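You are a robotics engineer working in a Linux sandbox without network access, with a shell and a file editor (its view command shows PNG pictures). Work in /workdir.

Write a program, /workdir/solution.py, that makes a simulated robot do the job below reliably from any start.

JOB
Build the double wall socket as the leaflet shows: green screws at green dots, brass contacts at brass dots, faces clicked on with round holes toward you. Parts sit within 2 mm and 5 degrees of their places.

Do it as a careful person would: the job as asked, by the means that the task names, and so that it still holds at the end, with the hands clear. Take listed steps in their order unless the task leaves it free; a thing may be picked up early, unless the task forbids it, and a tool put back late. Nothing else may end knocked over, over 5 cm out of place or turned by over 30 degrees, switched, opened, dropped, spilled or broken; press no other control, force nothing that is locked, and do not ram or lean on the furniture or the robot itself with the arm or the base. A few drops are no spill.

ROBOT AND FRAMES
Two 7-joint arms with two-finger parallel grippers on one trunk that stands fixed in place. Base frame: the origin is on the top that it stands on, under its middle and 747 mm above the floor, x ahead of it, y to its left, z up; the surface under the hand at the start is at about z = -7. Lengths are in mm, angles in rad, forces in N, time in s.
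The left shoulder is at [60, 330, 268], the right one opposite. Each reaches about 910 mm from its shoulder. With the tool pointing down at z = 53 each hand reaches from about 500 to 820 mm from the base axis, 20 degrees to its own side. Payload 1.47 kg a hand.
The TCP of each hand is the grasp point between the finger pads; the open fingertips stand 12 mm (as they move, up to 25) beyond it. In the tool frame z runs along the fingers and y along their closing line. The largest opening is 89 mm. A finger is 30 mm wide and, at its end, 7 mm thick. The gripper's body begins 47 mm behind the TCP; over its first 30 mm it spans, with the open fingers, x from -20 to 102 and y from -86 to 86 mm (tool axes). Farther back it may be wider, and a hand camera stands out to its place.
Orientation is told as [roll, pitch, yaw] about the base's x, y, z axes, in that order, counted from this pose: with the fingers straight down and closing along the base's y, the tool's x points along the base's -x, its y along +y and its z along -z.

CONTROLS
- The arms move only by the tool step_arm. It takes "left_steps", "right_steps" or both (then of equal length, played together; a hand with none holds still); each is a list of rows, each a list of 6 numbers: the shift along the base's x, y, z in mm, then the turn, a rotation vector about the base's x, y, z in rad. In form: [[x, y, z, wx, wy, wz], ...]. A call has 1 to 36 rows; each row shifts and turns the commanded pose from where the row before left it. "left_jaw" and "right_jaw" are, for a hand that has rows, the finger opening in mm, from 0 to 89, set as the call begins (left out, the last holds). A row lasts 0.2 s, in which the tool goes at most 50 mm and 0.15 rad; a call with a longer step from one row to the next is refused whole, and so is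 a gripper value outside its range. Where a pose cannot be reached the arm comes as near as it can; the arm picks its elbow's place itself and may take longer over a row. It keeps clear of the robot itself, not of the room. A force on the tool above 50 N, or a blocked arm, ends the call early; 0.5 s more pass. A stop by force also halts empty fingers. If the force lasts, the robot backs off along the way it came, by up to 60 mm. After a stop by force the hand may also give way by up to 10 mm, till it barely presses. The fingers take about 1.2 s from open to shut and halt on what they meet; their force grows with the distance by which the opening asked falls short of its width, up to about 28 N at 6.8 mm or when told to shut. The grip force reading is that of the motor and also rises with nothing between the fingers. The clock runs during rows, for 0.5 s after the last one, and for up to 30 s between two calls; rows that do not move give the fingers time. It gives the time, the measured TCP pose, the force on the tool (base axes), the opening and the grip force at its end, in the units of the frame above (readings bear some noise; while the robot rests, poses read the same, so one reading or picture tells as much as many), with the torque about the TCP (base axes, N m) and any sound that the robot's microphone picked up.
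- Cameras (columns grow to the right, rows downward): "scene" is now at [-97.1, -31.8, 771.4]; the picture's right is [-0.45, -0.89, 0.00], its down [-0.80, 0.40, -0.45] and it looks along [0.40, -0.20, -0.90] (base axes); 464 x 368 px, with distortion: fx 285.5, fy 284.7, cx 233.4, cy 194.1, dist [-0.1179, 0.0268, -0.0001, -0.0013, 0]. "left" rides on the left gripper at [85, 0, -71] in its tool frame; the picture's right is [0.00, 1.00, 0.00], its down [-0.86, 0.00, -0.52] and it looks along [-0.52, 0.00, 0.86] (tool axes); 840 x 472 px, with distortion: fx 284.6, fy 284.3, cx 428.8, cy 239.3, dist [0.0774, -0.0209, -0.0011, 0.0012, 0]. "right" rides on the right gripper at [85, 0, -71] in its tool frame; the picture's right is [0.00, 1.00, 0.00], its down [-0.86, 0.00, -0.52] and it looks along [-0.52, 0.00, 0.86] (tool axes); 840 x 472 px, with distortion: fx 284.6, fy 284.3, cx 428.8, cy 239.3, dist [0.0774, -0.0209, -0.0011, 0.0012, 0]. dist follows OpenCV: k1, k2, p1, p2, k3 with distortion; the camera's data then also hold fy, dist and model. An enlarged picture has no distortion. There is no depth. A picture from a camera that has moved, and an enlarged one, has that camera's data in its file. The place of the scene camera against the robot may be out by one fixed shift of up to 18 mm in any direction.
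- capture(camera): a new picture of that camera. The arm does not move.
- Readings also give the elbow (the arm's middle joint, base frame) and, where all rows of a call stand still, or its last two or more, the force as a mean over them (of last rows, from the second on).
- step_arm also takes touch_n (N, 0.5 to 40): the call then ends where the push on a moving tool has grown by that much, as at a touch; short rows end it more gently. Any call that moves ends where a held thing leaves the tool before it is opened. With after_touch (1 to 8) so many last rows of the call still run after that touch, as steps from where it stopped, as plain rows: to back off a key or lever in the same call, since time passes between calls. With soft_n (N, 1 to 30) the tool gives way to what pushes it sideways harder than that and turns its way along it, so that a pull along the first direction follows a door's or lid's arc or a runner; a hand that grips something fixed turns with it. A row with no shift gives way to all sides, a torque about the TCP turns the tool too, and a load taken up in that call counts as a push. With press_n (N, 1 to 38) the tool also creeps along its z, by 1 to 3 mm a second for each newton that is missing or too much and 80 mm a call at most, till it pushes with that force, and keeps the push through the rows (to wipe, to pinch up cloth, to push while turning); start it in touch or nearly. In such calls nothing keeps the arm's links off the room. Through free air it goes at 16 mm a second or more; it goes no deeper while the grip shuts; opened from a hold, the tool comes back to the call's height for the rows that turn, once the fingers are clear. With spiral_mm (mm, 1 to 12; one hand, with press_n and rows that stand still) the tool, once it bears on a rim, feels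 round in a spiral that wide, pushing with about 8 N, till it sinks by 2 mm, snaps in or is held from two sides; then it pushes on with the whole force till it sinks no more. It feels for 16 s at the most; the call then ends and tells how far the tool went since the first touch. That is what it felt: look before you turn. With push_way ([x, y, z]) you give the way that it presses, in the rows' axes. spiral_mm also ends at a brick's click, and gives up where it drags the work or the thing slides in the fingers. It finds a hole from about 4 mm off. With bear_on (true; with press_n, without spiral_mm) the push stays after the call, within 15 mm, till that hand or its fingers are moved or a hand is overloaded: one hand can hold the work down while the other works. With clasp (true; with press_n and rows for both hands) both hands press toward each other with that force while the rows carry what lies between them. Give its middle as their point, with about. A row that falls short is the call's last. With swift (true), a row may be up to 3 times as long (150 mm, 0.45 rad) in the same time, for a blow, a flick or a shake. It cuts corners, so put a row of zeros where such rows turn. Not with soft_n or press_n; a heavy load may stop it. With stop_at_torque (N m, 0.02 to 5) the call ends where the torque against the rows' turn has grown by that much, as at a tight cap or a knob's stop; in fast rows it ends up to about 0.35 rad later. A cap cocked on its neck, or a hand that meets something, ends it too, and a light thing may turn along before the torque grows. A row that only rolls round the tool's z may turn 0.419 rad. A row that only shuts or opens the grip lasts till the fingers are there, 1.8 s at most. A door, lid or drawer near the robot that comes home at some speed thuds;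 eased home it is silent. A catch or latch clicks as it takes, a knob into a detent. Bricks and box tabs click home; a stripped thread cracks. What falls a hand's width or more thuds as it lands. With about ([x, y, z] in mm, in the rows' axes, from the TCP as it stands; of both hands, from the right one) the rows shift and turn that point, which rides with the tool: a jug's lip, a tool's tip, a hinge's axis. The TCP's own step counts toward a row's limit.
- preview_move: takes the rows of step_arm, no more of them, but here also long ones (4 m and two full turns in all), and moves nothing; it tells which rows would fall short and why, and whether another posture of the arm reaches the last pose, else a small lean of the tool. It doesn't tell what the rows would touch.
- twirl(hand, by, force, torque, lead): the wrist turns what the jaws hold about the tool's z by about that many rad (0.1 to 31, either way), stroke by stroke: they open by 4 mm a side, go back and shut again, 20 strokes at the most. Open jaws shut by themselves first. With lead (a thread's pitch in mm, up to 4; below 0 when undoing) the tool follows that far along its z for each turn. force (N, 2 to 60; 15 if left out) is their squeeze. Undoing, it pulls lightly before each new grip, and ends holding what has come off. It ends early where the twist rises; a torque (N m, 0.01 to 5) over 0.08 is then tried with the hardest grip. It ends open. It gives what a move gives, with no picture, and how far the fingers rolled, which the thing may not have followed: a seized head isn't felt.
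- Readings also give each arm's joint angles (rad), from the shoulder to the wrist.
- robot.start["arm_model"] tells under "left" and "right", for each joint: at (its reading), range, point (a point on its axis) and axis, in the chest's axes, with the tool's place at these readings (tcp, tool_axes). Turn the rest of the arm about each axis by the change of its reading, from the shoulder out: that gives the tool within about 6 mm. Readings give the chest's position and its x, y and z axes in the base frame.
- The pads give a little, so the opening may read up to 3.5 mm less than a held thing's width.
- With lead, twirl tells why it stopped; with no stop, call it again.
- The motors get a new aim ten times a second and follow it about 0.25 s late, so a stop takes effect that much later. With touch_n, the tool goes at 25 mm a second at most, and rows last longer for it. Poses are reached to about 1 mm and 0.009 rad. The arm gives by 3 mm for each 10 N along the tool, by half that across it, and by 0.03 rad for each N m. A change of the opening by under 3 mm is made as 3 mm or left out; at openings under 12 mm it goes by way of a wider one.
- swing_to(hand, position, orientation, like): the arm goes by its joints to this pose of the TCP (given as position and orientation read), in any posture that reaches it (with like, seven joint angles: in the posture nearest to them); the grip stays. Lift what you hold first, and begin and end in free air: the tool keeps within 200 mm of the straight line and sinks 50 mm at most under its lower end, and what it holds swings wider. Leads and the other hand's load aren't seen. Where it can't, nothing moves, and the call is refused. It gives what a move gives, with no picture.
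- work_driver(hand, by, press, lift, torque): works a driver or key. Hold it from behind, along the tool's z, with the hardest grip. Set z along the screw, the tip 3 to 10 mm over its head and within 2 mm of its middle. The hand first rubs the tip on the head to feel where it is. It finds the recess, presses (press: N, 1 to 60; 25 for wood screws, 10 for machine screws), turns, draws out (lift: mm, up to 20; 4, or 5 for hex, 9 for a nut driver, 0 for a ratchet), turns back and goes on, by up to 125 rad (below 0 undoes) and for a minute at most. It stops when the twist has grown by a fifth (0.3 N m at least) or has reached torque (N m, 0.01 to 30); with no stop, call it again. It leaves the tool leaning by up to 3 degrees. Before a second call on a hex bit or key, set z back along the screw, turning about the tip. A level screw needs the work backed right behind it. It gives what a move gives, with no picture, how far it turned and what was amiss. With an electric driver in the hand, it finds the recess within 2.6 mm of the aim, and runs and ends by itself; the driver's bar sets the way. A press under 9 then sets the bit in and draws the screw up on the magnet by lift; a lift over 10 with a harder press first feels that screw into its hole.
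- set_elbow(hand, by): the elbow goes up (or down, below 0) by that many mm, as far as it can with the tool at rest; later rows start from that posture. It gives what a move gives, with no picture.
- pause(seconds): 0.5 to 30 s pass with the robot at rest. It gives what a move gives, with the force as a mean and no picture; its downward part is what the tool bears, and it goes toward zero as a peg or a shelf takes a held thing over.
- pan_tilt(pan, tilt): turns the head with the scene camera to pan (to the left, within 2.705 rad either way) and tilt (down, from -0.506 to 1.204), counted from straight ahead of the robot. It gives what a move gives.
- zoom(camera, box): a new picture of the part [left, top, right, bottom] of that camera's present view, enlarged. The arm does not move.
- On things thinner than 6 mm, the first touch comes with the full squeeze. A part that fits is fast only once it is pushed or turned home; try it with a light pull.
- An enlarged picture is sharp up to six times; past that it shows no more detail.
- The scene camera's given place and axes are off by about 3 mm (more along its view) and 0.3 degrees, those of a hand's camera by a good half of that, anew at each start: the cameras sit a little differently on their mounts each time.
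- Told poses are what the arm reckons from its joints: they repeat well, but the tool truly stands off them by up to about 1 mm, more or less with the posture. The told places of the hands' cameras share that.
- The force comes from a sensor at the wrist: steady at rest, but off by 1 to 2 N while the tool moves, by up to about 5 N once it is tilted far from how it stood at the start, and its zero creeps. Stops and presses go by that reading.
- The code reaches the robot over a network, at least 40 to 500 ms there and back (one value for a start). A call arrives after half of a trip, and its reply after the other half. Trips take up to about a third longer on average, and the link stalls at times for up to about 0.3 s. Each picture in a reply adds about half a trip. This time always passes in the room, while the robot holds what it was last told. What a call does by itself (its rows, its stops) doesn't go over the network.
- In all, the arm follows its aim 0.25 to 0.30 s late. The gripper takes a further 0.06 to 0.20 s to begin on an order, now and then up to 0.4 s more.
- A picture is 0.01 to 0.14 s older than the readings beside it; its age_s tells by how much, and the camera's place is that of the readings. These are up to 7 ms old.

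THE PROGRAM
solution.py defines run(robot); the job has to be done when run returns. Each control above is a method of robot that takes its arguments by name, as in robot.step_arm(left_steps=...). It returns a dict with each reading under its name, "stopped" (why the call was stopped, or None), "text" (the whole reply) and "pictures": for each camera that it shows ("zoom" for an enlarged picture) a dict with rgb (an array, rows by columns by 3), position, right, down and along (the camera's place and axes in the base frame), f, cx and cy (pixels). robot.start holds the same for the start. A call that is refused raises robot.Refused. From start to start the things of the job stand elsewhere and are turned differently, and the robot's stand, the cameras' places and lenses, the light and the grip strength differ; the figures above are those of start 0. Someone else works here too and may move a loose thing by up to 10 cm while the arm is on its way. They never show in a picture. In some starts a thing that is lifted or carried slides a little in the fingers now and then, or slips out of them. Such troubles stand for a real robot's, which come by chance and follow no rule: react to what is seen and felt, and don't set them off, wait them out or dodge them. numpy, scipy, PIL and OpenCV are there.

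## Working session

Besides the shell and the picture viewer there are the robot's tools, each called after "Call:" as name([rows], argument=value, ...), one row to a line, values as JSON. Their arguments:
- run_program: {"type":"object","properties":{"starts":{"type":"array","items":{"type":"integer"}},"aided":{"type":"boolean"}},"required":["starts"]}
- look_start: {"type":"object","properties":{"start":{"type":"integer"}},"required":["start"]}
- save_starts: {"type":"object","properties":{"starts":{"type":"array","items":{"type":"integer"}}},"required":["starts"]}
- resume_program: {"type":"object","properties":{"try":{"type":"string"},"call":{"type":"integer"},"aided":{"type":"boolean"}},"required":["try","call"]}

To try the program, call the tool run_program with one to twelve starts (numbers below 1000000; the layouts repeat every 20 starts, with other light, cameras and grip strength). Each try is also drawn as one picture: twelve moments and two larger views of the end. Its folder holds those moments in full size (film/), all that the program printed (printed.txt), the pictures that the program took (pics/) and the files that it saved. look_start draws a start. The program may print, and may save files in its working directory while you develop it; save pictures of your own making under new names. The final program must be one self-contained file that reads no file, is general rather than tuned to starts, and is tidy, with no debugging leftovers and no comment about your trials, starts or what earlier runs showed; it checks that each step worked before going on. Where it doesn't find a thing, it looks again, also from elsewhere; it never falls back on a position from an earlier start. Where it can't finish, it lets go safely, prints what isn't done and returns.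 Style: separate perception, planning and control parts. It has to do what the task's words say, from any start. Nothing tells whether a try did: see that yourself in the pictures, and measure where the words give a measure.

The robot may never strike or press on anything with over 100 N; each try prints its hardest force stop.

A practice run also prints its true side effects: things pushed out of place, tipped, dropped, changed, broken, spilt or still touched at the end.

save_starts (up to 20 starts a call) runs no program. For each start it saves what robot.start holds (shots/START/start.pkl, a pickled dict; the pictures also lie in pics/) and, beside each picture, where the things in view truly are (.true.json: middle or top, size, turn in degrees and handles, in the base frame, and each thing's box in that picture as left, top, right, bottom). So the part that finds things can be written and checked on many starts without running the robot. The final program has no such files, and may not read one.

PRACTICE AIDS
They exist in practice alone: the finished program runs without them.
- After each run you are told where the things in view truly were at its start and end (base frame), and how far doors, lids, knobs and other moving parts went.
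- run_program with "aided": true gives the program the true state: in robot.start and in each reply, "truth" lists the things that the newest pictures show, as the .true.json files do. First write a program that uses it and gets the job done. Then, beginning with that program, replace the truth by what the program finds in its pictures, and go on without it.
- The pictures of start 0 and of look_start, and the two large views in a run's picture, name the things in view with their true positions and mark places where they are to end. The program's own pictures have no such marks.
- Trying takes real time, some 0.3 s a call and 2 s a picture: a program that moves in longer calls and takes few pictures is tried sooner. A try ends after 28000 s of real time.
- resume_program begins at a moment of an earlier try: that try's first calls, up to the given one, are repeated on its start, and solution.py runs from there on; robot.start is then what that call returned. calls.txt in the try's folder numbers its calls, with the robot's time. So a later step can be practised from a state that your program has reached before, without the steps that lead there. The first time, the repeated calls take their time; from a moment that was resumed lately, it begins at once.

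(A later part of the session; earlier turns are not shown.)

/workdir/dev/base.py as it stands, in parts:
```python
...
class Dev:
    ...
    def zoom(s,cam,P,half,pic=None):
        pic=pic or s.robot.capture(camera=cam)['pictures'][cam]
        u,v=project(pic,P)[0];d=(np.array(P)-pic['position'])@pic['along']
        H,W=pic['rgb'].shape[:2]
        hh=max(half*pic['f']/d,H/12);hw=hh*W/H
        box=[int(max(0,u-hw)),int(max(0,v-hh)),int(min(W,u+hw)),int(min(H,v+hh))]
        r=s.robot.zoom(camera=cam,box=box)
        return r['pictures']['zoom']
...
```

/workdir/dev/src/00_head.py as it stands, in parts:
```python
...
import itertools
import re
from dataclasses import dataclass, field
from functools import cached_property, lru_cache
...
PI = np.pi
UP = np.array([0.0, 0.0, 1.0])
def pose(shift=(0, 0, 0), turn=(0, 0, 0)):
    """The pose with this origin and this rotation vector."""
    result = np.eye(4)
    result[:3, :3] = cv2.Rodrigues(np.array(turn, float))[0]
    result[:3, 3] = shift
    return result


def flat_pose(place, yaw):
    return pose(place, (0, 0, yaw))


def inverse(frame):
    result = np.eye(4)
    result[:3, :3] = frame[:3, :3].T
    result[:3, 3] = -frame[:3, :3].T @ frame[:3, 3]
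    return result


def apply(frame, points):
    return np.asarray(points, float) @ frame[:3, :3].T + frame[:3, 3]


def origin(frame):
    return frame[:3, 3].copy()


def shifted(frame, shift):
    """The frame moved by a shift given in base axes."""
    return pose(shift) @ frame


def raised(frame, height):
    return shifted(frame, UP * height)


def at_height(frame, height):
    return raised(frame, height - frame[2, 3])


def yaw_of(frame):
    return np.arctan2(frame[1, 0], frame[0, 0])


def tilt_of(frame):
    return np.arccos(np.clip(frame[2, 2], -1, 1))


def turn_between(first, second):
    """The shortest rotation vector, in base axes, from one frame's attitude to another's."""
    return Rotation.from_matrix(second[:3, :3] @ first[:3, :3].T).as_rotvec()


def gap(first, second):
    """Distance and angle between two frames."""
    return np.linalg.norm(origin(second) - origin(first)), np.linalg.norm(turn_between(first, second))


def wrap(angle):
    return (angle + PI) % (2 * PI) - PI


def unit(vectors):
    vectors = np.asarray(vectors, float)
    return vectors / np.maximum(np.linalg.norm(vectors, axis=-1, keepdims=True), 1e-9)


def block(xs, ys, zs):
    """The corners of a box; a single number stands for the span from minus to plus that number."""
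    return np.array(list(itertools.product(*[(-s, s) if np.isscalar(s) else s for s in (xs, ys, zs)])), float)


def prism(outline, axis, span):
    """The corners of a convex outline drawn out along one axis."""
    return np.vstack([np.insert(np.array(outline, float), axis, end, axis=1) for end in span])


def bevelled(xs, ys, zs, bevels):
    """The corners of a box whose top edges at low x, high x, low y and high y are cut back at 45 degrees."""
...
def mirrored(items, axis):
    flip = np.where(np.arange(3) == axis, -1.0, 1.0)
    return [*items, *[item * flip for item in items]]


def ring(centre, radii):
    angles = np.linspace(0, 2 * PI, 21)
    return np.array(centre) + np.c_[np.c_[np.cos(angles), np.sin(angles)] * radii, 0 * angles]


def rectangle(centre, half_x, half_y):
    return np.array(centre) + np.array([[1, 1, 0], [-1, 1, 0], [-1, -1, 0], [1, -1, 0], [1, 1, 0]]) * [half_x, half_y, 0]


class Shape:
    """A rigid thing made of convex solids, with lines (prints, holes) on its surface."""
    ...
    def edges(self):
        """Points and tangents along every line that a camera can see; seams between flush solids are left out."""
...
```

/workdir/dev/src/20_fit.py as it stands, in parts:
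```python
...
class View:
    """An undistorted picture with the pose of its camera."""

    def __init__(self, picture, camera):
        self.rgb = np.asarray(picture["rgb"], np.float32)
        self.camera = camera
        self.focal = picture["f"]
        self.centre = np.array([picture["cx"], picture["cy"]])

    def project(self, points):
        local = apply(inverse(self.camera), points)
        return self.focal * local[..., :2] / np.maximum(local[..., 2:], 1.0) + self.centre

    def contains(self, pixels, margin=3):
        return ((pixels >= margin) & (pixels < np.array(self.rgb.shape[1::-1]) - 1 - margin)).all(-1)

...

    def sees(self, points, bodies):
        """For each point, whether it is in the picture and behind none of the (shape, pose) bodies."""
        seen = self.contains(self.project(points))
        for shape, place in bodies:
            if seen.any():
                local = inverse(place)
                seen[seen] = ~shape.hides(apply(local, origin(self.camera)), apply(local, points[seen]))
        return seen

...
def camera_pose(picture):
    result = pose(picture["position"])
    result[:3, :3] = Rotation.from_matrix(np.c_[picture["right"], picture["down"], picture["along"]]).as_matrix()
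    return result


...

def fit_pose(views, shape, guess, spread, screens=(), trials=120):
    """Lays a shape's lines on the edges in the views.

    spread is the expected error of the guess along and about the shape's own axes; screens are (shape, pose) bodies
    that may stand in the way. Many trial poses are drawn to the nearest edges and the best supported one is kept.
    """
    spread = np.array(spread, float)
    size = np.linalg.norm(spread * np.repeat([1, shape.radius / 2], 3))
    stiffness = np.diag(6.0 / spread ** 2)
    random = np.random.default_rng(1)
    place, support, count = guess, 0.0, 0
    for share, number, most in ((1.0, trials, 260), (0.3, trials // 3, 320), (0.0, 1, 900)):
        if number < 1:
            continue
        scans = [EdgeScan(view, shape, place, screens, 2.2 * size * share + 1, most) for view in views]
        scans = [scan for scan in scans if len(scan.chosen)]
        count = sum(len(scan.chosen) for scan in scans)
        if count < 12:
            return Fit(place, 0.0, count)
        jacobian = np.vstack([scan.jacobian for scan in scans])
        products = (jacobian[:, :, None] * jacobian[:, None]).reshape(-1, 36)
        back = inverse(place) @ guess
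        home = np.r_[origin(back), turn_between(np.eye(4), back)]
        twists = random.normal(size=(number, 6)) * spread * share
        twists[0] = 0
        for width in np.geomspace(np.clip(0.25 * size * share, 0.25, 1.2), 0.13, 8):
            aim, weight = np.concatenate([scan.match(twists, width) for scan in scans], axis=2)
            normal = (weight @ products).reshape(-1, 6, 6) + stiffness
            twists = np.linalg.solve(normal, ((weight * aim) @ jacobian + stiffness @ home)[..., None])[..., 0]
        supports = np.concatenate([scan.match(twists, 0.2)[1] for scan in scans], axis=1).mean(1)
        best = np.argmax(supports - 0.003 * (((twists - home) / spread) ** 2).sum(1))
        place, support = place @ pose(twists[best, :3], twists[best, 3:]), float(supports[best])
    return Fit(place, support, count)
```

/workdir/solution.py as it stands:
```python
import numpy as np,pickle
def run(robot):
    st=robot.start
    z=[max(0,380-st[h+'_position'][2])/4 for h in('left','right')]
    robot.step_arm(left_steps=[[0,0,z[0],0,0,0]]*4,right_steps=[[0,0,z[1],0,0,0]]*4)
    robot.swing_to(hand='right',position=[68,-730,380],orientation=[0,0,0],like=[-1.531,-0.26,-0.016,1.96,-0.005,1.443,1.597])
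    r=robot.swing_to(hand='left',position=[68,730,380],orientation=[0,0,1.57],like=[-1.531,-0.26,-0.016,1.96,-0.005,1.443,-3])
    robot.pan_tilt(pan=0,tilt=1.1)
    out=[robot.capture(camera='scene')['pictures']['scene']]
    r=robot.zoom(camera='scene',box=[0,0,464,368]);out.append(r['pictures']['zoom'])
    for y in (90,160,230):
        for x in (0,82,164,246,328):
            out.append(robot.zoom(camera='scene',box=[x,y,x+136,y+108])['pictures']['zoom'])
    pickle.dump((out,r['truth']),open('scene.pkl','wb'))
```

View /workdir/view/a.png

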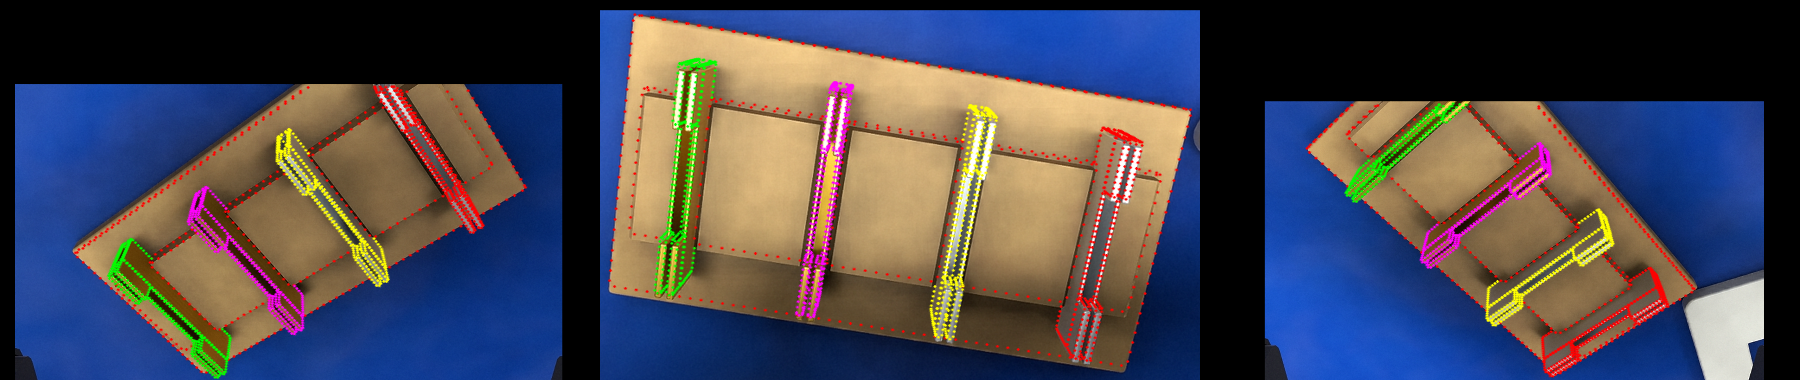

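View /workdir/view/b.png

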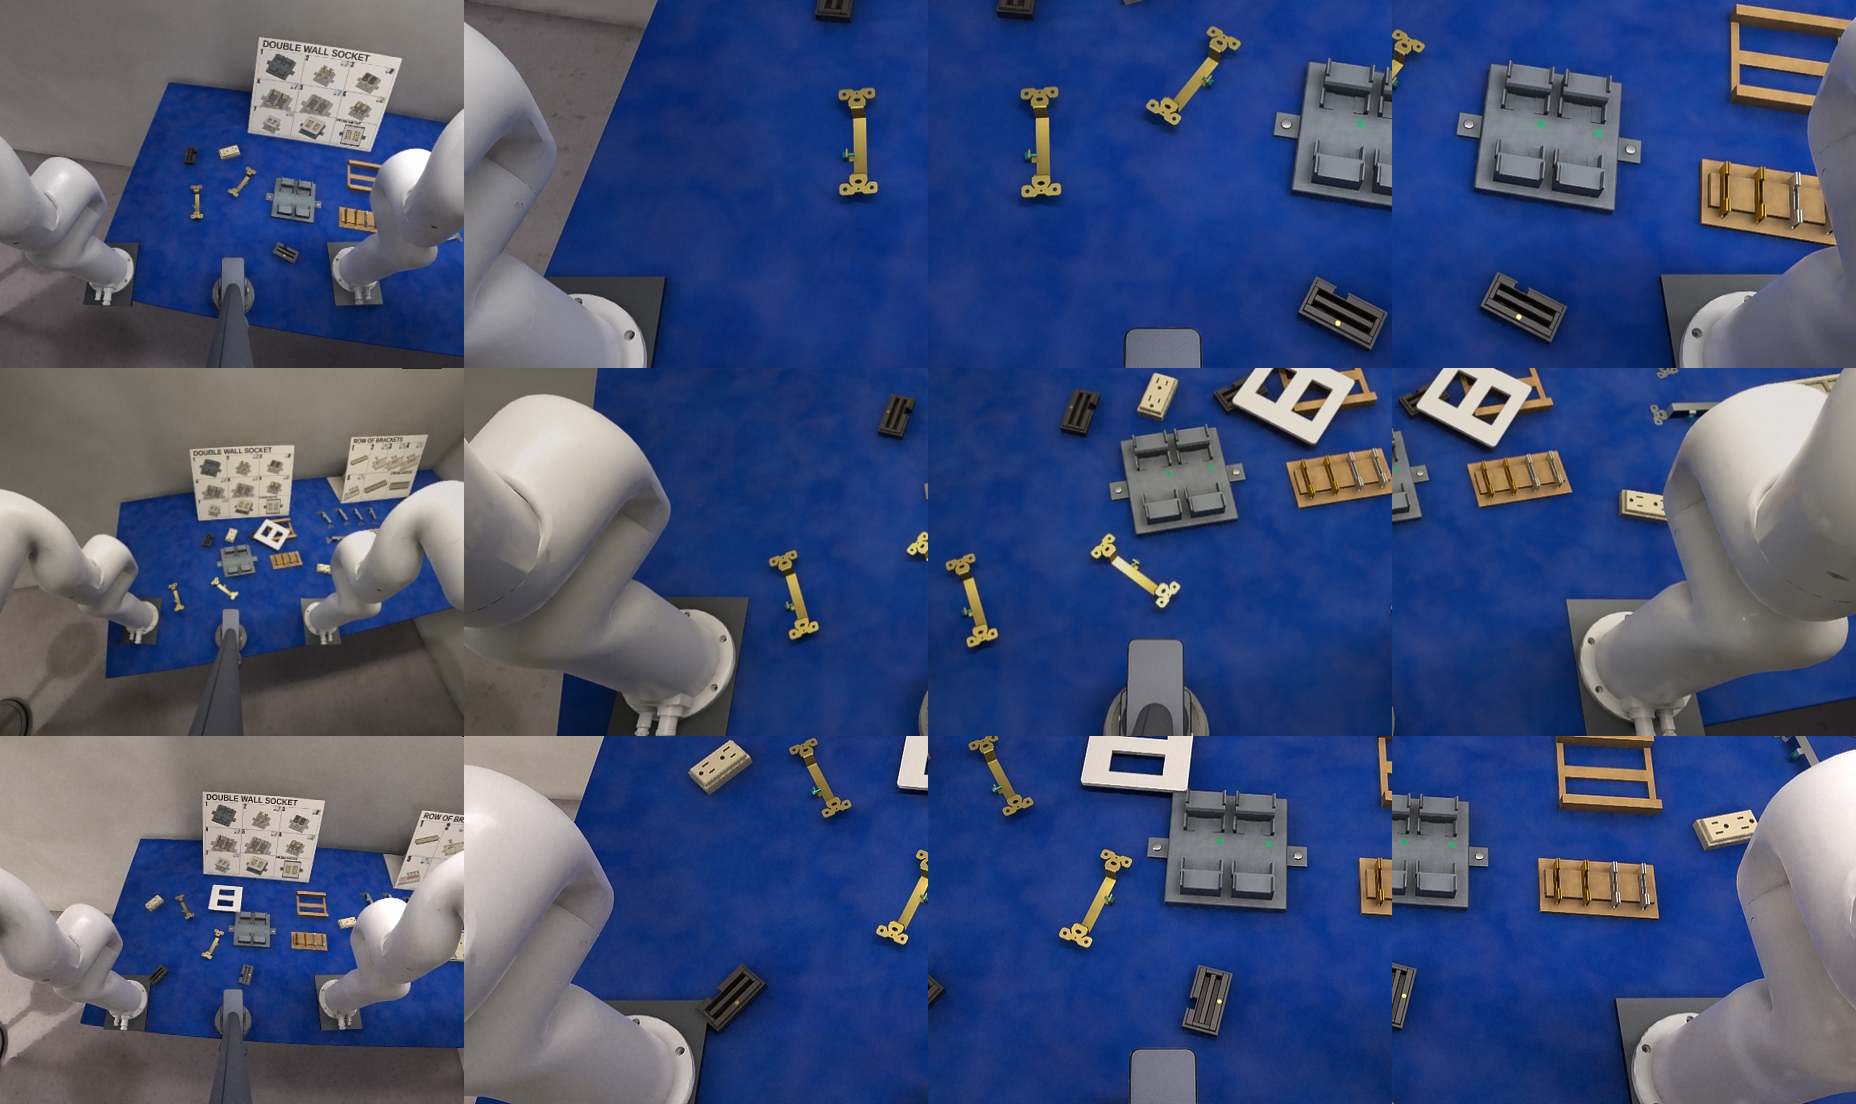

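```bash
cd /workdir/dev
cat > src/10_models.py <<'E'
# ======================================================================================================================
# Part models. Each has its origin under its middle and, when built in, the axes of the jig: x along the nests.
# ======================================================================================================================

NESTS = (26.0, -26.0)
TRAY_SLOTS = (45.0, 15.0, -15.0, -45.0)
GREEN_DOTS = [(8.0, y - 16.82, 0.33) for y in NESTS]
BRASS_DOT = (0.0, 11.28, 15.92)
ROUND_HOLES = [(-23.0, 0.0, 18.56), (7.0, 0.0, 18.56)]


def jig_shape():
    post = prism([(34.52, 0), (34.52, 15.74), (36.43, 18.96), (57.05, 18.96), (57.05, 0)], 1, (-20.56, 20.56))
    ear_guide = prism([(17.14, 18.96), (17.14, 21.24), (19.14, 24.25), (20.56, 24.25), (20.56, 18.96)], 0, (41, 57.05))
    back_guide = prism([(17.65, 0), (17.65, 6.12), (19.62, 9.21), (21.56, 9.21), (21.56, 0)], 0, (18, 34.52))
    pad = block((18, 34.52), (9.05, 17.65), (0, 1.6))
    nest = mirrored([post, *mirrored([ear_guide, back_guide, pad], 1)], 0)
    return Shape([block(65.5, 61.5, (-12, 0)), *[solid + [0, y, 0] for y in NESTS for solid in nest]],
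                 [ring(dot, 4.14) for dot in GREEN_DOTS], 2.5)


def tray_shape():
    spacers = [block(16, 12.6, (0, 5)) + [0, y, 0] for y in (-30, 0, 30)] + mirrored([block(16, (47.4, 57), (0, 5))], 1)
    return Shape([block(31, 62, (-6, 0)), *spacers], spacing=2.5)


def bracket_shape():
    sheet = (19.42, 20.4)
    neck = [(x, side * y) for x, y in [(34.5, 6.6), (35.5, 7.6), (40.2, 7.9), (45.5, 5.1), (50.8, 2.9)] for side in (1, -1)]
    ear = [(50.8, 2.9), (53, 5.07), (53, 13.6), (52.1, 15.7), (50, 16.6), (45.2, 16.6), (43.1, 15.7), (42.2, 13.6),
           (42.2, 9.3), (49.5, 3)]
    end = [block((32.4, 33.38), 5.82, (0, 20.4)), block((33.38, 34.5), 5.82, sheet), prism(neck, 2, sheet),
           *mirrored([prism(ear, 2, sheet)], 1)]
    tab = [block((3.87, 12.08), (-10.33, -5.82), (0, 0.98)), block((3.87, 12.08), (-11.31, -10.33), (0, 11.26))]
    hexagon = np.array([(np.sin(angle), np.cos(angle)) for angle in np.arange(6) * PI / 3])
    screw = [prism(hexagon * 3.28 + [8, 6.72], 1, (-14.88, -11.31)), prism(hexagon * 1.8 + [8, 6.72], 1, (-10.33, -4.53))]
    holes = [ring((41.4, 0, 19.9), (2, 3.1)), *mirrored([ring((47.8, 11.6, 19.9), 1.9)], 1)]
    return Shape([block(32.4, 5.82, (0, 0.98)), *mirrored(end, 0), *tab, *screw], mirrored(holes, 0))


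def back_shape():
    body, rim, b = (0, 12.81), (12.81, 15.82), 1.02
    ends = mirrored([block((24.61, 31.62), 7.71, body), bevelled((24.61, 29.5), (-7.71, 7.71), rim, (b, b, 0, 0))], 0)
    middle = [block(24.61, 7.71, (0, 3.92)), bevelled((-24.61, 24.61), (-3.08, 3.08), (3.92, 15.82), (0, 0, b, b))]
    dotted_side = [block(31.62, (7.71, 17.03), body), bevelled((-29.5, 29.5), (7.71, 14.88), rim, (b, b, b, b))]
    notched_side = [block(31.62, (-9.55, -7.71), body), bevelled((-29.5, 29.5), (-9.55, -7.71), rim, (0, 0, 0, b)),
                    *[block(xs, (-17.03, -9.55), body) for xs in ((-31.62, 2.81), (13.14, 31.62))],
                    *[bevelled(xs, (-14.88, -9.55), rim, (b, b, b, 0)) for xs in ((-29.5, 2.81), (13.14, 29.5))]]
    return Shape([*ends, *middle, *dotted_side, *notched_side], [ring(BRASS_DOT, 2.06)])


def contact_shape():
    side = [block(24, (1.4, 1.98), (0, 11.9)), *mirrored([block((12.05, 24), (0.61, 1.84), (11.9, 17.9))], 0)]
    return Shape([block(24, 1.4, (0, 0.8)), *mirrored(side, 1)], spacing=1.2)


def face_shape():
    slots = [rectangle(np.add(hole, (10.5, y, 0)), length, 1.1) for hole in ROUND_HOLES
             for y, length in ((6.3, 4.4), (-6.3, 3.5))]
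    return Shape([block(31.63, 17.04, (0, 11.86)), bevelled((-29.05, 29.05), (-14.52, 14.52), (11.86, 18.46), [1.03] * 4)],
                 [*slots, *[ring(hole, 2.7) for hole in ROUND_HOLES]])


def plate_shape():
    sheet = (0, 5.0)
    side = [(end * x, y) for x, y in [(58, 41.39), (58, 55.6), (56.7, 58.7), (53.6, 60)] for end in (1, -1)]
    return Shape([block(29.91, 10.7, sheet), *mirrored([block((29.91, 58), 41.39, sheet)], 0),
                  *mirrored([prism(side, 2, sheet)], 1)], spacing=3.0)


@dataclass(frozen=True)
class Site:
    """A box on a part, two opposite sides of which the pads can take."""
    centre: tuple
    half: tuple
    axis: int  # the fingers close along this axis of the part


@dataclass(frozen=True, eq=False)
class Kind:
    name: str
    shape: Shape
    tone: str  # the colour class of its surface
    mark: tuple = None  # colour class and places of what tells one end from the other
    sites: tuple = ()  # where it can be held; it is built in by the first
    tip_height: float = 0.0  # of the fingertips over its underside while it is built in
    spare: float = 10.0  # how much wider than the part the fingers come down
    drop: float = 0.0  # how far above its seat it is guided well enough to be let go


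def box_sites(half, top):
    """The sites of a box-like part: across it, along it, and from its top to its underside."""
    body = (0, 0, half[2])
    return Site(body, half, 1), Site(body, half, 0), Site((0, 0, top / 2), (*half[:2], top / 2), 2)


JIG = Kind("jig", jig_shape(), "grey", ("green", GREEN_DOTS))
TRAY = Kind("tray", tray_shape(), "warm")
BRACKET = Kind("bracket", bracket_shape(), "warm", ("green", [(8, -13.5, 7.5), (8, -7, 7)]),
               (Site((8, -12.6, 6.7), (3, 2.3, 3), 1), Site((0, 0, 0.5), (30, 5.8, 0.5), 1),
                *[Site((x, 0, 19.9), (3, 16.6, 0.5), 1) for x in (47.5, -47.5)]), 3.0, 16.0, 2.0)
BACK = Kind("back", back_shape(), "dark", ("warm", [BRASS_DOT]), box_sites((31.6, 17, 6.4), 15.8), 3.5, 10.0, 5.0)
BRASS = Kind("brass contact", contact_shape(), "warm", None, box_sites((24, 2, 9), 18), 11.0, 12.0, 7.0)
TINNED = Kind("tinned contact", BRASS.shape, "silver", None, BRASS.sites, 11.0, 12.0, 7.0)
FACE = Kind("face", face_shape(), "light", ("dark", ROUND_HOLES), box_sites((31.6, 17, 5.9), 18.5), 3.0, 10.0, 2.8)
PLATE = Kind("wall plate", plate_shape(), "light", None, (Site((0, 0, 2.5), (29, 10.7, 2.5), 1),), 1.5, 14.0, 7.5)

# A leaflet leans back on its stand; the origin is the middle of its lower edge.
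LEAFLET = Shape([prism([(0, 0), (128, 265), (193, 0)], 1, (-210, 210))])


def tip_reach(opening):
    """How far the fingertips stand beyond the TCP; they swing on links."""
    return np.sqrt(55.0 ** 2 - (opening / 2 - 8.93) ** 2) - 29.7


def rounded(half_width, top, bottom, radius):
    """The outline of a rectangle with rounded corners."""
    corner = [(half_width - radius * a, radius * b) for a, b in ((1, 0), (0.293, 0.293), (0, 1))]
    return [(side * x, end + way * z) for x, z in corner for side in (1, -1) for end, way in ((top, 1), (bottom, -1))]


@lru_cache(maxsize=64)
def finger_shape(opening, with_links=True):
    """Both fingers in the tool frame."""
    finger = [prism(rounded(14.7, -38.05, -0.85, 2.9), 1, (0, 2.1)), prism(rounded(15.45, -38.1, 0, 2.3), 1, (2.1, 7.1)),
              block(7.5, (7.1, 14), (-45, -10.8))]
    if with_links:
        finger.append(np.vstack([block(17, (3, 22), [-36]), block(17, (0, 50), [-75])]))
    return Shape(mirrored([solid + [0, opening / 2, tip_reach(opening)] for solid in finger], 1), spacing=1.2)


E
cat > src/40_plan.py <<'E'
# ======================================================================================================================
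# Planning
# ======================================================================================================================

DOWN = np.diag([-1.0, 1.0, -1.0, 1.0])  # the tool's attitude at zero roll, pitch and yaw
HIGH = 370.0  # at this TCP height the hand clears everything on the table
HEADROOM = 52.0  # over the table, what travels clears the parts and the jig
JOINT_MARGIN = 0.04

# Spheres (centre, radius) round the gripper's body and camera, in the tool frame.
HAND_SPHERES = np.array([(0, 0, -72, 28), (0, 50, -62, 28), (0, -50, -62, 28), (45, 0, -78, 28), (80, 0, -72, 30),
                         (0, 0, -120, 50), (0, 0, -185, 46)], float)


def tool_pose(place, yaw, lean=(0, 0)):
    """The tool pointing down, turned by yaw, then leant by a level rotation vector."""
    return pose(place, (*lean, 0)) @ flat_pose((0, 0, 0), yaw) @ DOWN


def yaw_and_lean(tool):
    lean = unit(np.cross(UP, -tool[:3, 2])) * tilt_of(tool @ DOWN)
    return yaw_of(pose(turn=-lean) @ tool @ DOWN), lean[:2]


def backed_off(tool, rise):
    """The tool drawn back along its fingers until it is that much higher."""
    return tool @ pose((0, 0, rise / tool[2, 2]))


def line(start, goal, step, turn_step):
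    """Evenly spaced poses after start up to goal."""
    shift, turn = origin(goal) - origin(start), turn_between(start, goal)
    count = max(1, int(np.ceil(max(np.linalg.norm(shift) / step, np.linalg.norm(turn) / turn_step))))
    attitude = shifted(start, -origin(start))
    return [pose(origin(start) + shift * share, turn * share) @ attitude for share in np.arange(1, count + 1) / count]


class Chain:
    """The kinematics of one arm."""

    def __init__(self, start, hand):
        model = start["arm_model"][hand]
        chest = frame_of(start["chest position"], start["chest axes"])
        self.home = np.array(model["at"])
        self.low, self.high = np.array(model["range"]).T
        self.points = apply(chest, model["point"])
        self.axes = unit(model["axis"]) @ chest[:3, :3].T
        self.tool = chest @ frame_of(model["tcp"], model["tool_axes"])
        self.cross = np.cross(np.eye(3), self.axes[:, None])
        self.base = self.points[0, :2]

    def forward(self, angles):
        """The tool pose, and a point on each joint's axis with its direction."""
        change = (angles - self.home)[:, None, None]
        turns = np.eye(3) + np.sin(change) * self.cross + (1 - np.cos(change)) * self.cross @ self.cross
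        frame, points, axes = np.eye(4), np.empty((7, 3)), np.empty((7, 3))
        turn, shift = frame[:3, :3], frame[:3, 3]
        for joint in range(7):
            points[joint], axes[joint] = turn @ self.points[joint] + shift, turn @ self.axes[joint]
            turn[:] = turn @ turns[joint]
            shift[:] = points[joint] - turn @ self.points[joint]
        return frame @ self.tool, points, axes

    def solve(self, angles, goal):
        """The posture that reaches goal with the least joint motion, or None if that leaves a joint's range."""
        for _ in range(25):
            tool, points, axes = self.forward(angles)
            miss = np.r_[(origin(goal) - origin(tool)) / 300, turn_between(tool, goal)]
            if np.abs(miss).max() < 2e-3:
                return angles if self.slack(angles) > 0 else None
            jacobian = np.vstack([np.cross(axes, origin(tool) - points).T / 300, axes.T])
            step = jacobian.T @ np.linalg.solve(jacobian @ jacobian.T + 1e-3 * np.eye(6), miss)
            angles = angles + step / max(1, np.abs(step).max() / 0.4)
        return None

    def slack(self, angles):
        return min((angles - self.low).min(), (self.high - angles).min())

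    def bearing(self, tool):
        """Distance and direction of the tool from the arm's base."""
        offset = origin(tool)[:2] - self.base
        return np.linalg.norm(offset), np.arctan2(offset[1], offset[0])

    def natural(self, goal):
        """The posture with the elbow up that reaches goal, or None."""
        direction = self.bearing(goal @ pose((0, 0, -200)))[1]
        angles = self.solve(np.array([-direction, 0, 0, 1, 0, 1, wrap(yaw_and_lean(goal)[0] - direction - PI)]), goal)
        return angles if angles is not None and self.slack(angles) > JOINT_MARGIN else None


def column_distance(points, place, heights):
    """Distances of points from an upright line segment."""
    return np.hypot(np.linalg.norm(points[:, :2] - place, axis=1), points[:, 2] - np.clip(points[:, 2], *heights))


def arm_clearance(bench, chain, angles):
    """The least room between the arm and the table, the leaflets, the mast and the two arms' columns."""
    tool, joints, _ = chain.forward(angles)
    hand = np.vstack([apply(tool, HAND_SPHERES[:, :3]), joints[5]])
    centres = np.vstack([hand, np.linspace(joints[3], joints[5], 5)[:-1]])
    radii = np.r_[HAND_SPHERES[:, 3], [48] * 5]
    other_base = chain.base * [1, -1]
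    distances = [centres[:, 2] - bench.table - 22, column_distance(centres, (0, 0), (0, 800)) - 45,
                 column_distance(centres, other_base, (0, 200)) - 52, column_distance(centres, other_base, (230, 560)) - 80,
                 *[LEAFLET.distance(apply(inverse(place), centres)) - 8 for place in bench.leaflets]]
    own_column = column_distance(hand, chain.base, (0, 280)) - 52 - radii[:len(hand)]
    return min((np.array(distances) - radii).min(), own_column.min())


def trace(bench, chain, angles, path, load=None):
    """The posture at the end of a path, or None if the arm or its load (points in the tool frame) can't follow it."""
    least = min(0.0, arm_clearance(bench, chain, angles) - 2)
    for tool in path:
        angles = chain.solve(angles, tool)
        if angles is None or arm_clearance(bench, chain, angles) < least:
            return None
        if load is not None and load_clearance(bench, chain, apply(tool, load)) < 0:
            return None
    return angles


def load_clearance(bench, chain, points):
    columns = [column_distance(points, place, (0, 300)).min() - 52 for place in (chain.base, chain.base * [1, -1], (0, 0))]
    return min(*columns, *[LEAFLET.distance(apply(inverse(place), points)).min() - 4 for place in bench.leaflets])


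def crossings(chain, angles, start, goal):
    """Ways from start to goal, straight and curved round the arm's base; the wrist turns the way that it has room."""
    (yaw, lean), (last_yaw, last_lean) = yaw_and_lean(start), yaw_and_lean(goal)
    (radius, direction), (last_radius, last_direction) = chain.bearing(start), chain.bearing(goal)
    wrist = angles[6] - (last_direction - direction)
    spin = wrap(wrist + last_yaw - yaw) - wrist
    count = 2 + int(max(gap(start, goal)[0] / 45, abs(spin) / 0.3, np.linalg.norm(last_lean - lean) / 0.15))
    shares = np.arange(1, count + 1) / count
    straight = origin(start) + np.outer(shares, origin(goal) - origin(start))
    directions = direction + shares * (last_direction - direction)
    for bulge in (None, 0, 90, -90):
        places = straight.copy()
        if bulge is not None:
            radii = radius + shares * (last_radius - radius) + bulge * np.sin(PI * shares)
            places[:, :2] = chain.base + radii[:, None] * np.c_[np.cos(directions), np.sin(directions)]
        yield [tool_pose(place, yaw + share * spin, lean + share * (last_lean - lean))
               for place, share in zip(places, shares)]


def routes(bench, chain, angles, start, goal, load):
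    """Clear paths between two poses over the work, lowest first, each with the posture it ends in."""
    for level in (None, 190.0, HIGH):
        ends = [tool if level is None else at_height(tool, max(level, tool[2, 3])) for tool in (start, goal)]
        for crossing in crossings(chain, angles, *ends):
            crossing = [raised(tool, max(0, bench.table + HEADROOM - 3 - apply(tool, load)[:, 2].min()))
                        for tool in [ends[0], *crossing]]
            path = [*line(start, crossing[0], 60, 0.3), *crossing[1:], *line(crossing[-1], goal, 60, 0.3)]
            last = trace(bench, chain, angles, path, load)
            if last is not None:
                yield path, last


E
cat > src/60_control.py <<'E'
# ======================================================================================================================
# Control
# ======================================================================================================================

class Setback(Exception):
    """A step went wrong in a way that another try may mend."""


class Arm:
    """Moves one arm, works its gripper and takes pictures with its camera."""

    def __init__(self, robot, bench, hand):
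        self.robot, self.bench, self.hand = robot, bench, hand
        self.side = 1 if hand == "left" else -1
        self.chain = Chain(robot.start, hand)
        self.read(robot.start)
        self.aim = self.tool  # the commanded pose, on which the next rows build
        self.lens = robot.capture(camera=hand)["pictures"][hand]
        self.mount = inverse(self.tool) @ camera_pose(self.lens)
        self.correction = np.eye(4)  # from the told to the true camera
        self.parked = self.ready = False

    def read(self, reply):
        def reading(name):
            return np.array(reply[f"{self.hand}_{name}"], float)

        self.tool = pose(reading("position"), Rotation.from_euler("xyz", reading("orientation")).as_rotvec()) @ DOWN
        self.angles, self.force, self.opening = reading("joint angles"), reading("ft_force"), float(reading("opening"))
        self.heard = str(reply.get("heard") or "")

    def rows(self, path):
        return [[*map(float, origin(after) - origin(before)), *map(float, turn_between(before, after))]
                for before, after in zip([self.aim, *path], path)]

    def can_follow(self, path):
        """Asks the robot whether it reaches these poses without meeting itself."""
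        path = path[::-1][::1 + len(path) // 36][::-1]
        try:
            return "short" not in self.robot.preview_move(**{f"{self.hand}_steps": self.rows(path)})["text"]
        except self.robot.Refused:
            return False

    def step(self, path, **options):
        """Plays poses as rows and tells why they ended early, if they did."""
        for first in range(0, len(path), 36):
            batch, start = path[first:first + 36], self.aim
            reply = self.robot.step_arm(**{f"{self.hand}_steps": self.rows(batch)}, **options)
            self.read(reply)
            self.aim = batch[-1]
            if reply["stopped"]:
                way = unit(origin(self.aim) - origin(start))
                on_line = shifted(self.aim, way * (way @ (origin(self.tool) - origin(self.aim))))
                self.aim = on_line if "row's line" in reply["stopped"] and near(on_line, self.tool) else self.tool
                return reply["stopped"]
        return None

    def follow(self, path, step=35.0, turn_step=0.14):
        """Moves through free air."""
        poses = [tool for start, goal in zip([self.aim, *path], path) for tool in line(start, goal, step, turn_step)]
        for _ in range(3):
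            stopped = self.step([*poses, path[-1]])
            if stopped:
                raise Setback(stopped)
            if near(self.tool, self.aim):
                return
            self.aim = self.tool
            poses = line(self.aim, path[-1], step, turn_step)
        raise Setback(f"the {self.hand} arm falls short of a pose")

    def feel(self, goal, step=3.0, force=4.0):
        """Moves straight to goal, or until it touches something; tells whether it did."""
        stopped = self.step(line(self.aim, goal, step, 0.02), touch_n=force)
        if stopped and "as was asked" not in stopped:
            raise Setback(stopped)
        return bool(stopped)

    def settle(self, goal):
        """Creeps to goal, and learns from where the tool ends how far the reckoned aim has drifted."""
        self.follow([goal], 1.0, 0.01)
        self.aim = shifted(self.aim, 0.5 * (origin(self.tool) - origin(self.aim)))

    def set_jaw(self, opening):
        self.step([self.aim], **{f"{self.hand}_jaw": float(np.clip(opening, 0, 89))})

    def swing(self, goal, like):
        orientation = Rotation.from_matrix((goal @ DOWN)[:3, :3]).as_euler("xyz")
        self.read(self.robot.swing_to(hand=self.hand, position=origin(goal).tolist(), orientation=orientation.tolist(),
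                                      like=like.tolist()))
        self.aim = self.tool

    def straighten(self):
        """Brings the elbow back up where long moves have let it wander."""
        like = self.chain.natural(self.aim)
        if like is not None and 0.25 < np.abs(like - self.angles).max() < 2:
            postures = np.linspace(self.angles, like, 7)
            if all(arm_clearance(self.bench, self.chain, angles) > 0 and self.chain.forward(angles)[0][2, 3]
                   > min(self.tool[2, 3] - 4, self.bench.table + 100) for angles in postures):
                with suppress(self.robot.Refused):
                    self.swing(self.aim, like)

    def travel(self, goal, load=None, then=()):
        """Goes over the work to goal if that, and the poses to follow then, can be reached; tells whether it went."""
        tips = finger_shape(self.opening, False).corners
        load = tips if load is None else np.vstack([tips, load])
        for path, _ in itertools.islice(routes(self.bench, self.chain, self.angles, self.aim, goal, load), 5):
            if self.can_follow([*path, *then]):
                self.parked = False
                self.follow(path, 46.0)
                return True
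        return False

    def park(self):
        """Goes up and out to its own side, where it is out of the other arm's way."""
        goal = tool_pose((self.chain.base[0] + 60, self.chain.base[1] + self.side * 380, HIGH), -self.side * PI / 2)
        if not self.parked and not self.travel(goal):
            raise Setback(f"the {self.hand} arm finds no way to its side")
        self.parked = True

    def view(self, box=None):
        """An undistorted picture of the whole field of view, or of a box in it."""
        box = box or [0, 0, *self.lens["rgb"].shape[1::-1]]
        picture = self.robot.zoom(camera=self.hand, box=box)["pictures"]["zoom"]
        return View(picture, camera_pose(picture) @ self.correction, [(finger_shape(self.opening), self.tool)])

    def close_up(self, points):
        """An enlarged picture that holds these points."""
        return self.view(zoom_box(self.lens, apply(inverse(self.tool @ self.mount), points)))

    def calibrate(self):
        """Finds from the fingers' outlines how the camera truly sits on the gripper."""
        errors = []
        for opening in (30, 50, 70, 89):
            self.set_jaw(opening)
            self.step([self.aim])
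            fingers = finger_shape(self.opening, False)
            view = self.close_up(apply(self.tool, fingers.corners))
            view.screens = []
            fit = fit_pose([view], fingers, self.tool, (2.5, 2.5, 2.5, 0.003, 0.003, 0.003), trials=250)
            if fit.support > 0.3:
                errors.append(twist_of(inverse(view.camera) @ self.tool @ inverse(fit.pose) @ view.camera))
        if errors:
            self.correction = pose(*np.median(errors, axis=0).reshape(2, 3))
            self.mount = self.mount @ self.correction


def near(first, second):
    """Whether two tool poses agree as well as the arm can hold a pose."""
    distance, angle = gap(first, second)
    return distance < 2.2 and angle < 0.022


E
python3 - <<'E'
import re
p='/workdir/dev/src/00_head.py';s=open(p).read()
s=s.replace("import re\n","from contextlib import suppress\n")
s=s.replace('''def inverse(frame):''','''def frame_of(place, axes):
    """The pose with this origin whose x, y and z axes are, as nearly as can be, the three given."""
    return pose(place, Rotation.from_matrix(np.array(axes, float).T).as_rotvec())


def inverse(frame):''')
s=s.replace('''def gap(first, second):''','''def twist_of(frame):
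    """A frame's origin and rotation vector as six numbers."""
    return np.r_[origin(frame), turn_between(np.eye(4), frame)]


def gap(first, second):''')
open(p,'w').write(s)
p='/workdir/dev/src/20_fit.py';s=open(p).read()
s=s.replace('''    """An undistorted picture with the pose of its camera."""

    def __init__(self, picture, camera):
        self.rgb = np.asarray(picture["rgb"], np.float32)
        self.camera = camera
''','''    """An undistorted picture with the pose of its camera and the (shape, pose) bodies that screen part of it."""

    def __init__(self, picture, camera, screens=()):
        self.rgb = np.asarray(picture["rgb"], np.float32)
        self.camera, self.screens = camera, screens
''')
s=s.replace('''    def sees(self, points, bodies):
        """For each point, whether it is in the picture and behind none of the (shape, pose) bodies."""
        seen = self.contains(self.project(points))
        for shape, place in bodies:''','''    def sees(self, points, bodies=()):
        """For each point, whether it is in the picture and behind neither the screens nor these further bodies."""
        seen = self.contains(self.project(points))
        for shape, place in [*self.screens, *bodies]:''')
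s=s.replace('''    result = pose(picture["position"])
    result[:3, :3] = Rotation.from_matrix(np.c_[picture["right"], picture["down"], picture["along"]]).as_matrix()
    return result
''','''    return frame_of(picture["position"], [picture["right"], picture["down"], picture["along"]])


def zoom_box(lens, points):
    """A box of the raw picture, in its proportions, round points given in the camera's frame."""
    size = np.array(lens["rgb"].shape[1::-1])
    rays = np.clip(points[:, :2] / np.maximum(points[:, 2:], 1.0), -1.5, 1.5)
    square = np.minimum((rays ** 2).sum(1, keepdims=True), 2.5)
    pixels = lens["f"] * rays * (1 + lens["dist"][0] * square + lens["dist"][1] * square ** 2) + [lens["cx"], lens["cy"]]
    half = size / 2 * np.clip(((np.ptp(pixels, axis=0) + 24) / size).max(), 1 / 6, 1)
    centre = np.clip((pixels.min(0) + pixels.max(0)) / 2, half, size - half)
    return [int(round(value)) for value in (*(centre - half), *(centre + half))]
''')
s=s.replace("def fit_pose(views, shape, guess, spread, screens=(), trials=120):","def fit_pose(views, shape, guess, spread, screens=(), depth=0.0, trials=120):")
s=s.replace('''    spread is the expected error of the guess along and about the shape's own axes; screens are (shape, pose) bodies
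    that may stand in the way. Many trial poses are drawn to the nearest edges and the best supported one is kept.
''','''    spread is the expected error of the guess along and about the base's axes, and depth a further one along the line
    of sight; screens are (shape, pose) bodies that may stand in the way. Many trial poses are drawn to the nearest
    edges and the best supported one is kept.
''')
s=s.replace('''    spread = np.array(spread, float)
    size = np.linalg.norm(spread * np.repeat([1, shape.radius / 2], 3))
    stiffness = np.diag(6.0 / spread ** 2)
''','''    sight = np.r_[unit(origin(guess) - origin(views[0].camera)), 0, 0, 0]
    errors = np.vstack([np.diag(spread), depth * sight]) @ np.kron(np.eye(2), guess[:3, :3])
    size = np.linalg.norm([*np.multiply(spread, np.repeat([1, shape.radius / 2], 3)), depth / 6])
    stiffness = 6.0 * np.linalg.inv(errors.T @ errors)
''')
s=s.replace('''        back = inverse(place) @ guess
        home = np.r_[origin(back), turn_between(np.eye(4), back)]
        twists = random.normal(size=(number, 6)) * spread * share
''','''        home = twist_of(inverse(place) @ guess)
        twists = random.normal(size=(number, 7)) @ errors * share
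''')
s=s.replace("0.003 * (((twists - home) / spread) ** 2).sum(1))","0.0005 * ((twists - home) @ stiffness * (twists - home)).sum(1))")
open(p,'w').write(s)
E
cat > build.py <<'E'
"""usage: build.py [extra files...]  -> /workdir/solution.py = src/*.py + extras"""
import glob,sys
s=''.join(open(f).read() for f in sorted(glob.glob('/workdir/dev/src/*.py'))).rstrip()+'\n'
for f in sys.argv[1:]: s+='\n\n'+open(f).read()
open('/workdir/solution.py','w').write(s)
E
cat > x_collect.py <<'E'
import pickle,sys,time
from types import SimpleNamespace
def run(robot):
    bench=SimpleNamespace(table=-5,leaflets=[]);out=[]
    arms=[Arm(robot,bench,h) for h in('left','right')]
    for a in arms: a.follow([at_height(a.aim,HIGH)])
    def keep(name,a,v,**k):
        out.append(dict(name=name,hand=a.hand,jpg=cv2.imencode('.png',v.rgb.astype(np.uint8))[1],camera=v.camera,f=v.focal,c=v.centre,tool=a.tool,opening=a.opening,**k))
    things={}
    for a,b in (arms,arms[::-1]):
        b.park();s=a.side
        for i,(x,y,yaw,lean) in enumerate([(330,60,0,-.55),(340,60,0,0),(270,90,PI,0),(380,400,PI,0),(440,330,PI/2,0)]):
            ok=a.travel(tool_pose((x,s*y,HIGH-20*(i>0)),s*yaw,(0,lean)))
            if not ok: print('no way',a.hand,i);continue
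            q=a.angles;a.straighten()
            if i==1:
                t=time.time();a.calibrate();print(a.hand,twist_of(a.correction).round(3),round(time.time()-t,1))
            v=a.view();keep(f'wide{i}',a,v)
            tr=robot.capture(camera=a.hand)['truth'] if i else []
            for t in tr:
                key=(t['name'],*t['centre']);new=key not in things
                c=np.array(t['centre']);d=c-origin(v.camera)
                things.setdefault(key,t)
                if 'shot' not in things[key] and t['name'] in('socket bracket','socket back','socket face','wall plate') and np.hypot(*d[:2])<350 and v.sees(c+block(50,50,[0])).all():
                    things[key]['shot']=1;r=t['size'][0]/2+12
                    keep('close',a,a.close_up(c+block(r,r,[0])),thing=t)
    pickle.dump((out,list(things.values())),open('survey.pkl','wb'))
E
python3 build.py x_collect.py; python3 -c "
from lib import *
for k in (JIG,TRAY,BRACKET,BACK,BRASS,FACE,PLATE):
    t=time.time();print(k.name,len(k.shape.edges[0]),time.time()-t)
st=pickle.load(open('../shots/0/start.pkl','rb'));c=Chain(st,'left');print(c.forward(np.array(st['left_joint angles']))[0]);t=time.time();print(c.natural(tool_pose((300,0,50),1)),time.time()-t)
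"; df -h /workdir | tail -1
```

```text
jig 1840 0.029981136322021484
tray 760 0.003189563751220703
bracket 750 0.010419130325317383
back 978 0.009018659591674805
brass contact 664 0.0034766197204589844
face 574 0.002565622329711914
wall plate 580 0.0031769275665283203
[[ -1.     0.    -0.   386.21]
 [  0.     1.    -0.   -62.46]
 [  0.    -0.    -1.   313.41]
 [  0.     0.     0.     1.  ]]
[ 0.94  0.13 -0.    2.47  0.    0.54 -1.2 ] 0.0013473033905029297
/dev/vda        252G  2.2G   80G   3% /
```

Call:
run_program(starts=[0,18], aided=true)

```text
start 0: the program ran to its end; ended at 98 s after 66 calls; force stops 0; side effects: none; picture: runs/013_start0/film.png
truly, at the start (base frame, mm): socket bracket middle [331.0, -28.0, 3.0], turned -36.0 degrees; socket back middle [435.0, 137.0, 1.0], turned -6.0 degrees; brass contact middle [217.0, -330.0, 8.0], turned -10.0 degrees; tinned contact middle [206.0, -389.0, 8.0], turned -10.0 degrees; socket bracket middle [264.0, 107.0, 3.0], turned -176.0 degrees; socket back middle [112.0, -144.0, 1.0], turned 61.0 degrees; brass contact middle [211.0, -359.0, 8.0], turned -10.0 degrees; tinned contact middle [200.0, -418.0, 8.0], turned -10.0 degrees; wall plate middle [201.0, -551.0, 16.0], turned 47.0 degrees; socket face middle [158.0, -493.0, 2.0], turned 157.0 degrees; socket face middle [447.0, 12.0, 2.0], turned 109.0 degrees; zinc bracket middle [143.0, -639.0, 3.0], turned -79.0 degrees; leaflet middle [588.0, -275.0, 126.0], turned -101.0 degrees; zinc bracket middle [222.0, -627.0, 3.0], turned 87.0 degrees; bare zinc bracket middle [305.0, -819.0, 3.0], turned -7.0 degrees; zinc bracket middle [329.0, -742.0, 3.0], turned 178.0 degrees
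truly, at the end (base frame, mm): socket bracket middle [331.0, -28.0, 3.0], turned -36.0 degrees; socket back middle [435.0, 137.0, 1.0], turned -6.0 degrees; brass contact middle [217.0, -330.0, 8.0], turned -10.0 degrees; tinned contact middle [206.0, -389.0, 8.0], turned -10.0 degrees; socket bracket middle [264.0, 107.0, 3.0], turned -176.0 degrees; socket back middle [112.0, -144.0, 1.0], turned 61.0 degrees; brass contact middle [211.0, -359.0, 8.0], turned -10.0 degrees; tinned contact middle [200.0, -418.0, 8.0], turned -10.0 degrees; wall plate middle [201.0, -551.0, 16.0], turned 47.0 degrees; socket face middle [447.0, 12.0, 2.0], turned 109.0 degrees; leaflet middle [588.0, -275.0, 126.0], turned -101.0 degrees
left [ 5.320e-01 -2.308e+00 -7.640e-01  1.000e-03 -1.000e-03 -0.000e+00] 8.7
right [ 2.802e+00 -8.150e-01  1.673e+00  1.000e-03 -2.000e-03  1.000e-03] 8.6
no way right 2
no way right 3
no way right 4

start 18: the program crashed; ended at 3 s after 4 calls; force stops 0; side effects: none; picture: runs/013_start18/film.png
truly, at the start (base frame, mm): socket bracket middle [250.0, 67.0, 3.0], turned -23.0 degrees; socket back middle [144.0, -42.0, 0.0], turned 165.0 degrees; brass contact middle [268.0, -220.0, 7.0], turned -4.0 degrees; tinned contact middle [263.0, -280.0, 7.0], turned -4.0 degrees; socket bracket middle [398.0, 176.0, 3.0], turned -152.0 degrees; socket back middle [143.0, 244.0, 0.0], turned 140.0 degrees; brass contact middle [265.0, -250.0, 7.0], turned -4.0 degrees; tinned contact middle [261.0, -310.0, 7.0], turned -4.0 degrees; wall plate middle [441.0, 26.0, 1.0], turned 174.0 degrees; socket face middle [335.0, -418.0, 2.0], turned 102.0 degrees; socket face middle [421.0, 295.0, 2.0], turned -44.0 degrees;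 leaflet middle [638.0, -101.0, 125.0], turned -96.0 degrees
truly, at the end (base frame, mm): socket bracket middle [250.0, 67.0, 3.0], turned -23.0 degrees; socket back middle [144.0, -42.0, 0.0], turned 165.0 degrees; brass contact middle [268.0, -220.0, 7.0], turned -4.0 degrees; tinned contact middle [263.0, -280.0, 7.0], turned -4.0 degrees; socket bracket middle [398.0, 176.0, 3.0], turned -152.0 degrees; socket back middle [143.0, 244.0, 0.0], turned 140.0 degrees; brass contact middle [265.0, -250.0, 7.0], turned -4.0 degrees; tinned contact middle [261.0, -310.0, 7.0], turned -4.0 degrees; wall plate middle [441.0, 26.0, 1.0], turned 174.0 degrees; socket face middle [335.0, -418.0, 2.0], turned 102.0 degrees; socket face middle [421.0, 295.0, 2.0], turned -44.0 degrees; leaflet middle [638.0, -101.0, 125.0], turned -96.0 degrees
Traceback (most recent call last):
  File "solution.py", line 806, in run
    b.park();s=a.side
    ~~~~~~^^
  File "solution.py", line 760, in park
    raise Setback(f"the {self.hand} arm finds no way to its side")
<run_path>.Setback: the right arm finds no way to its side
```

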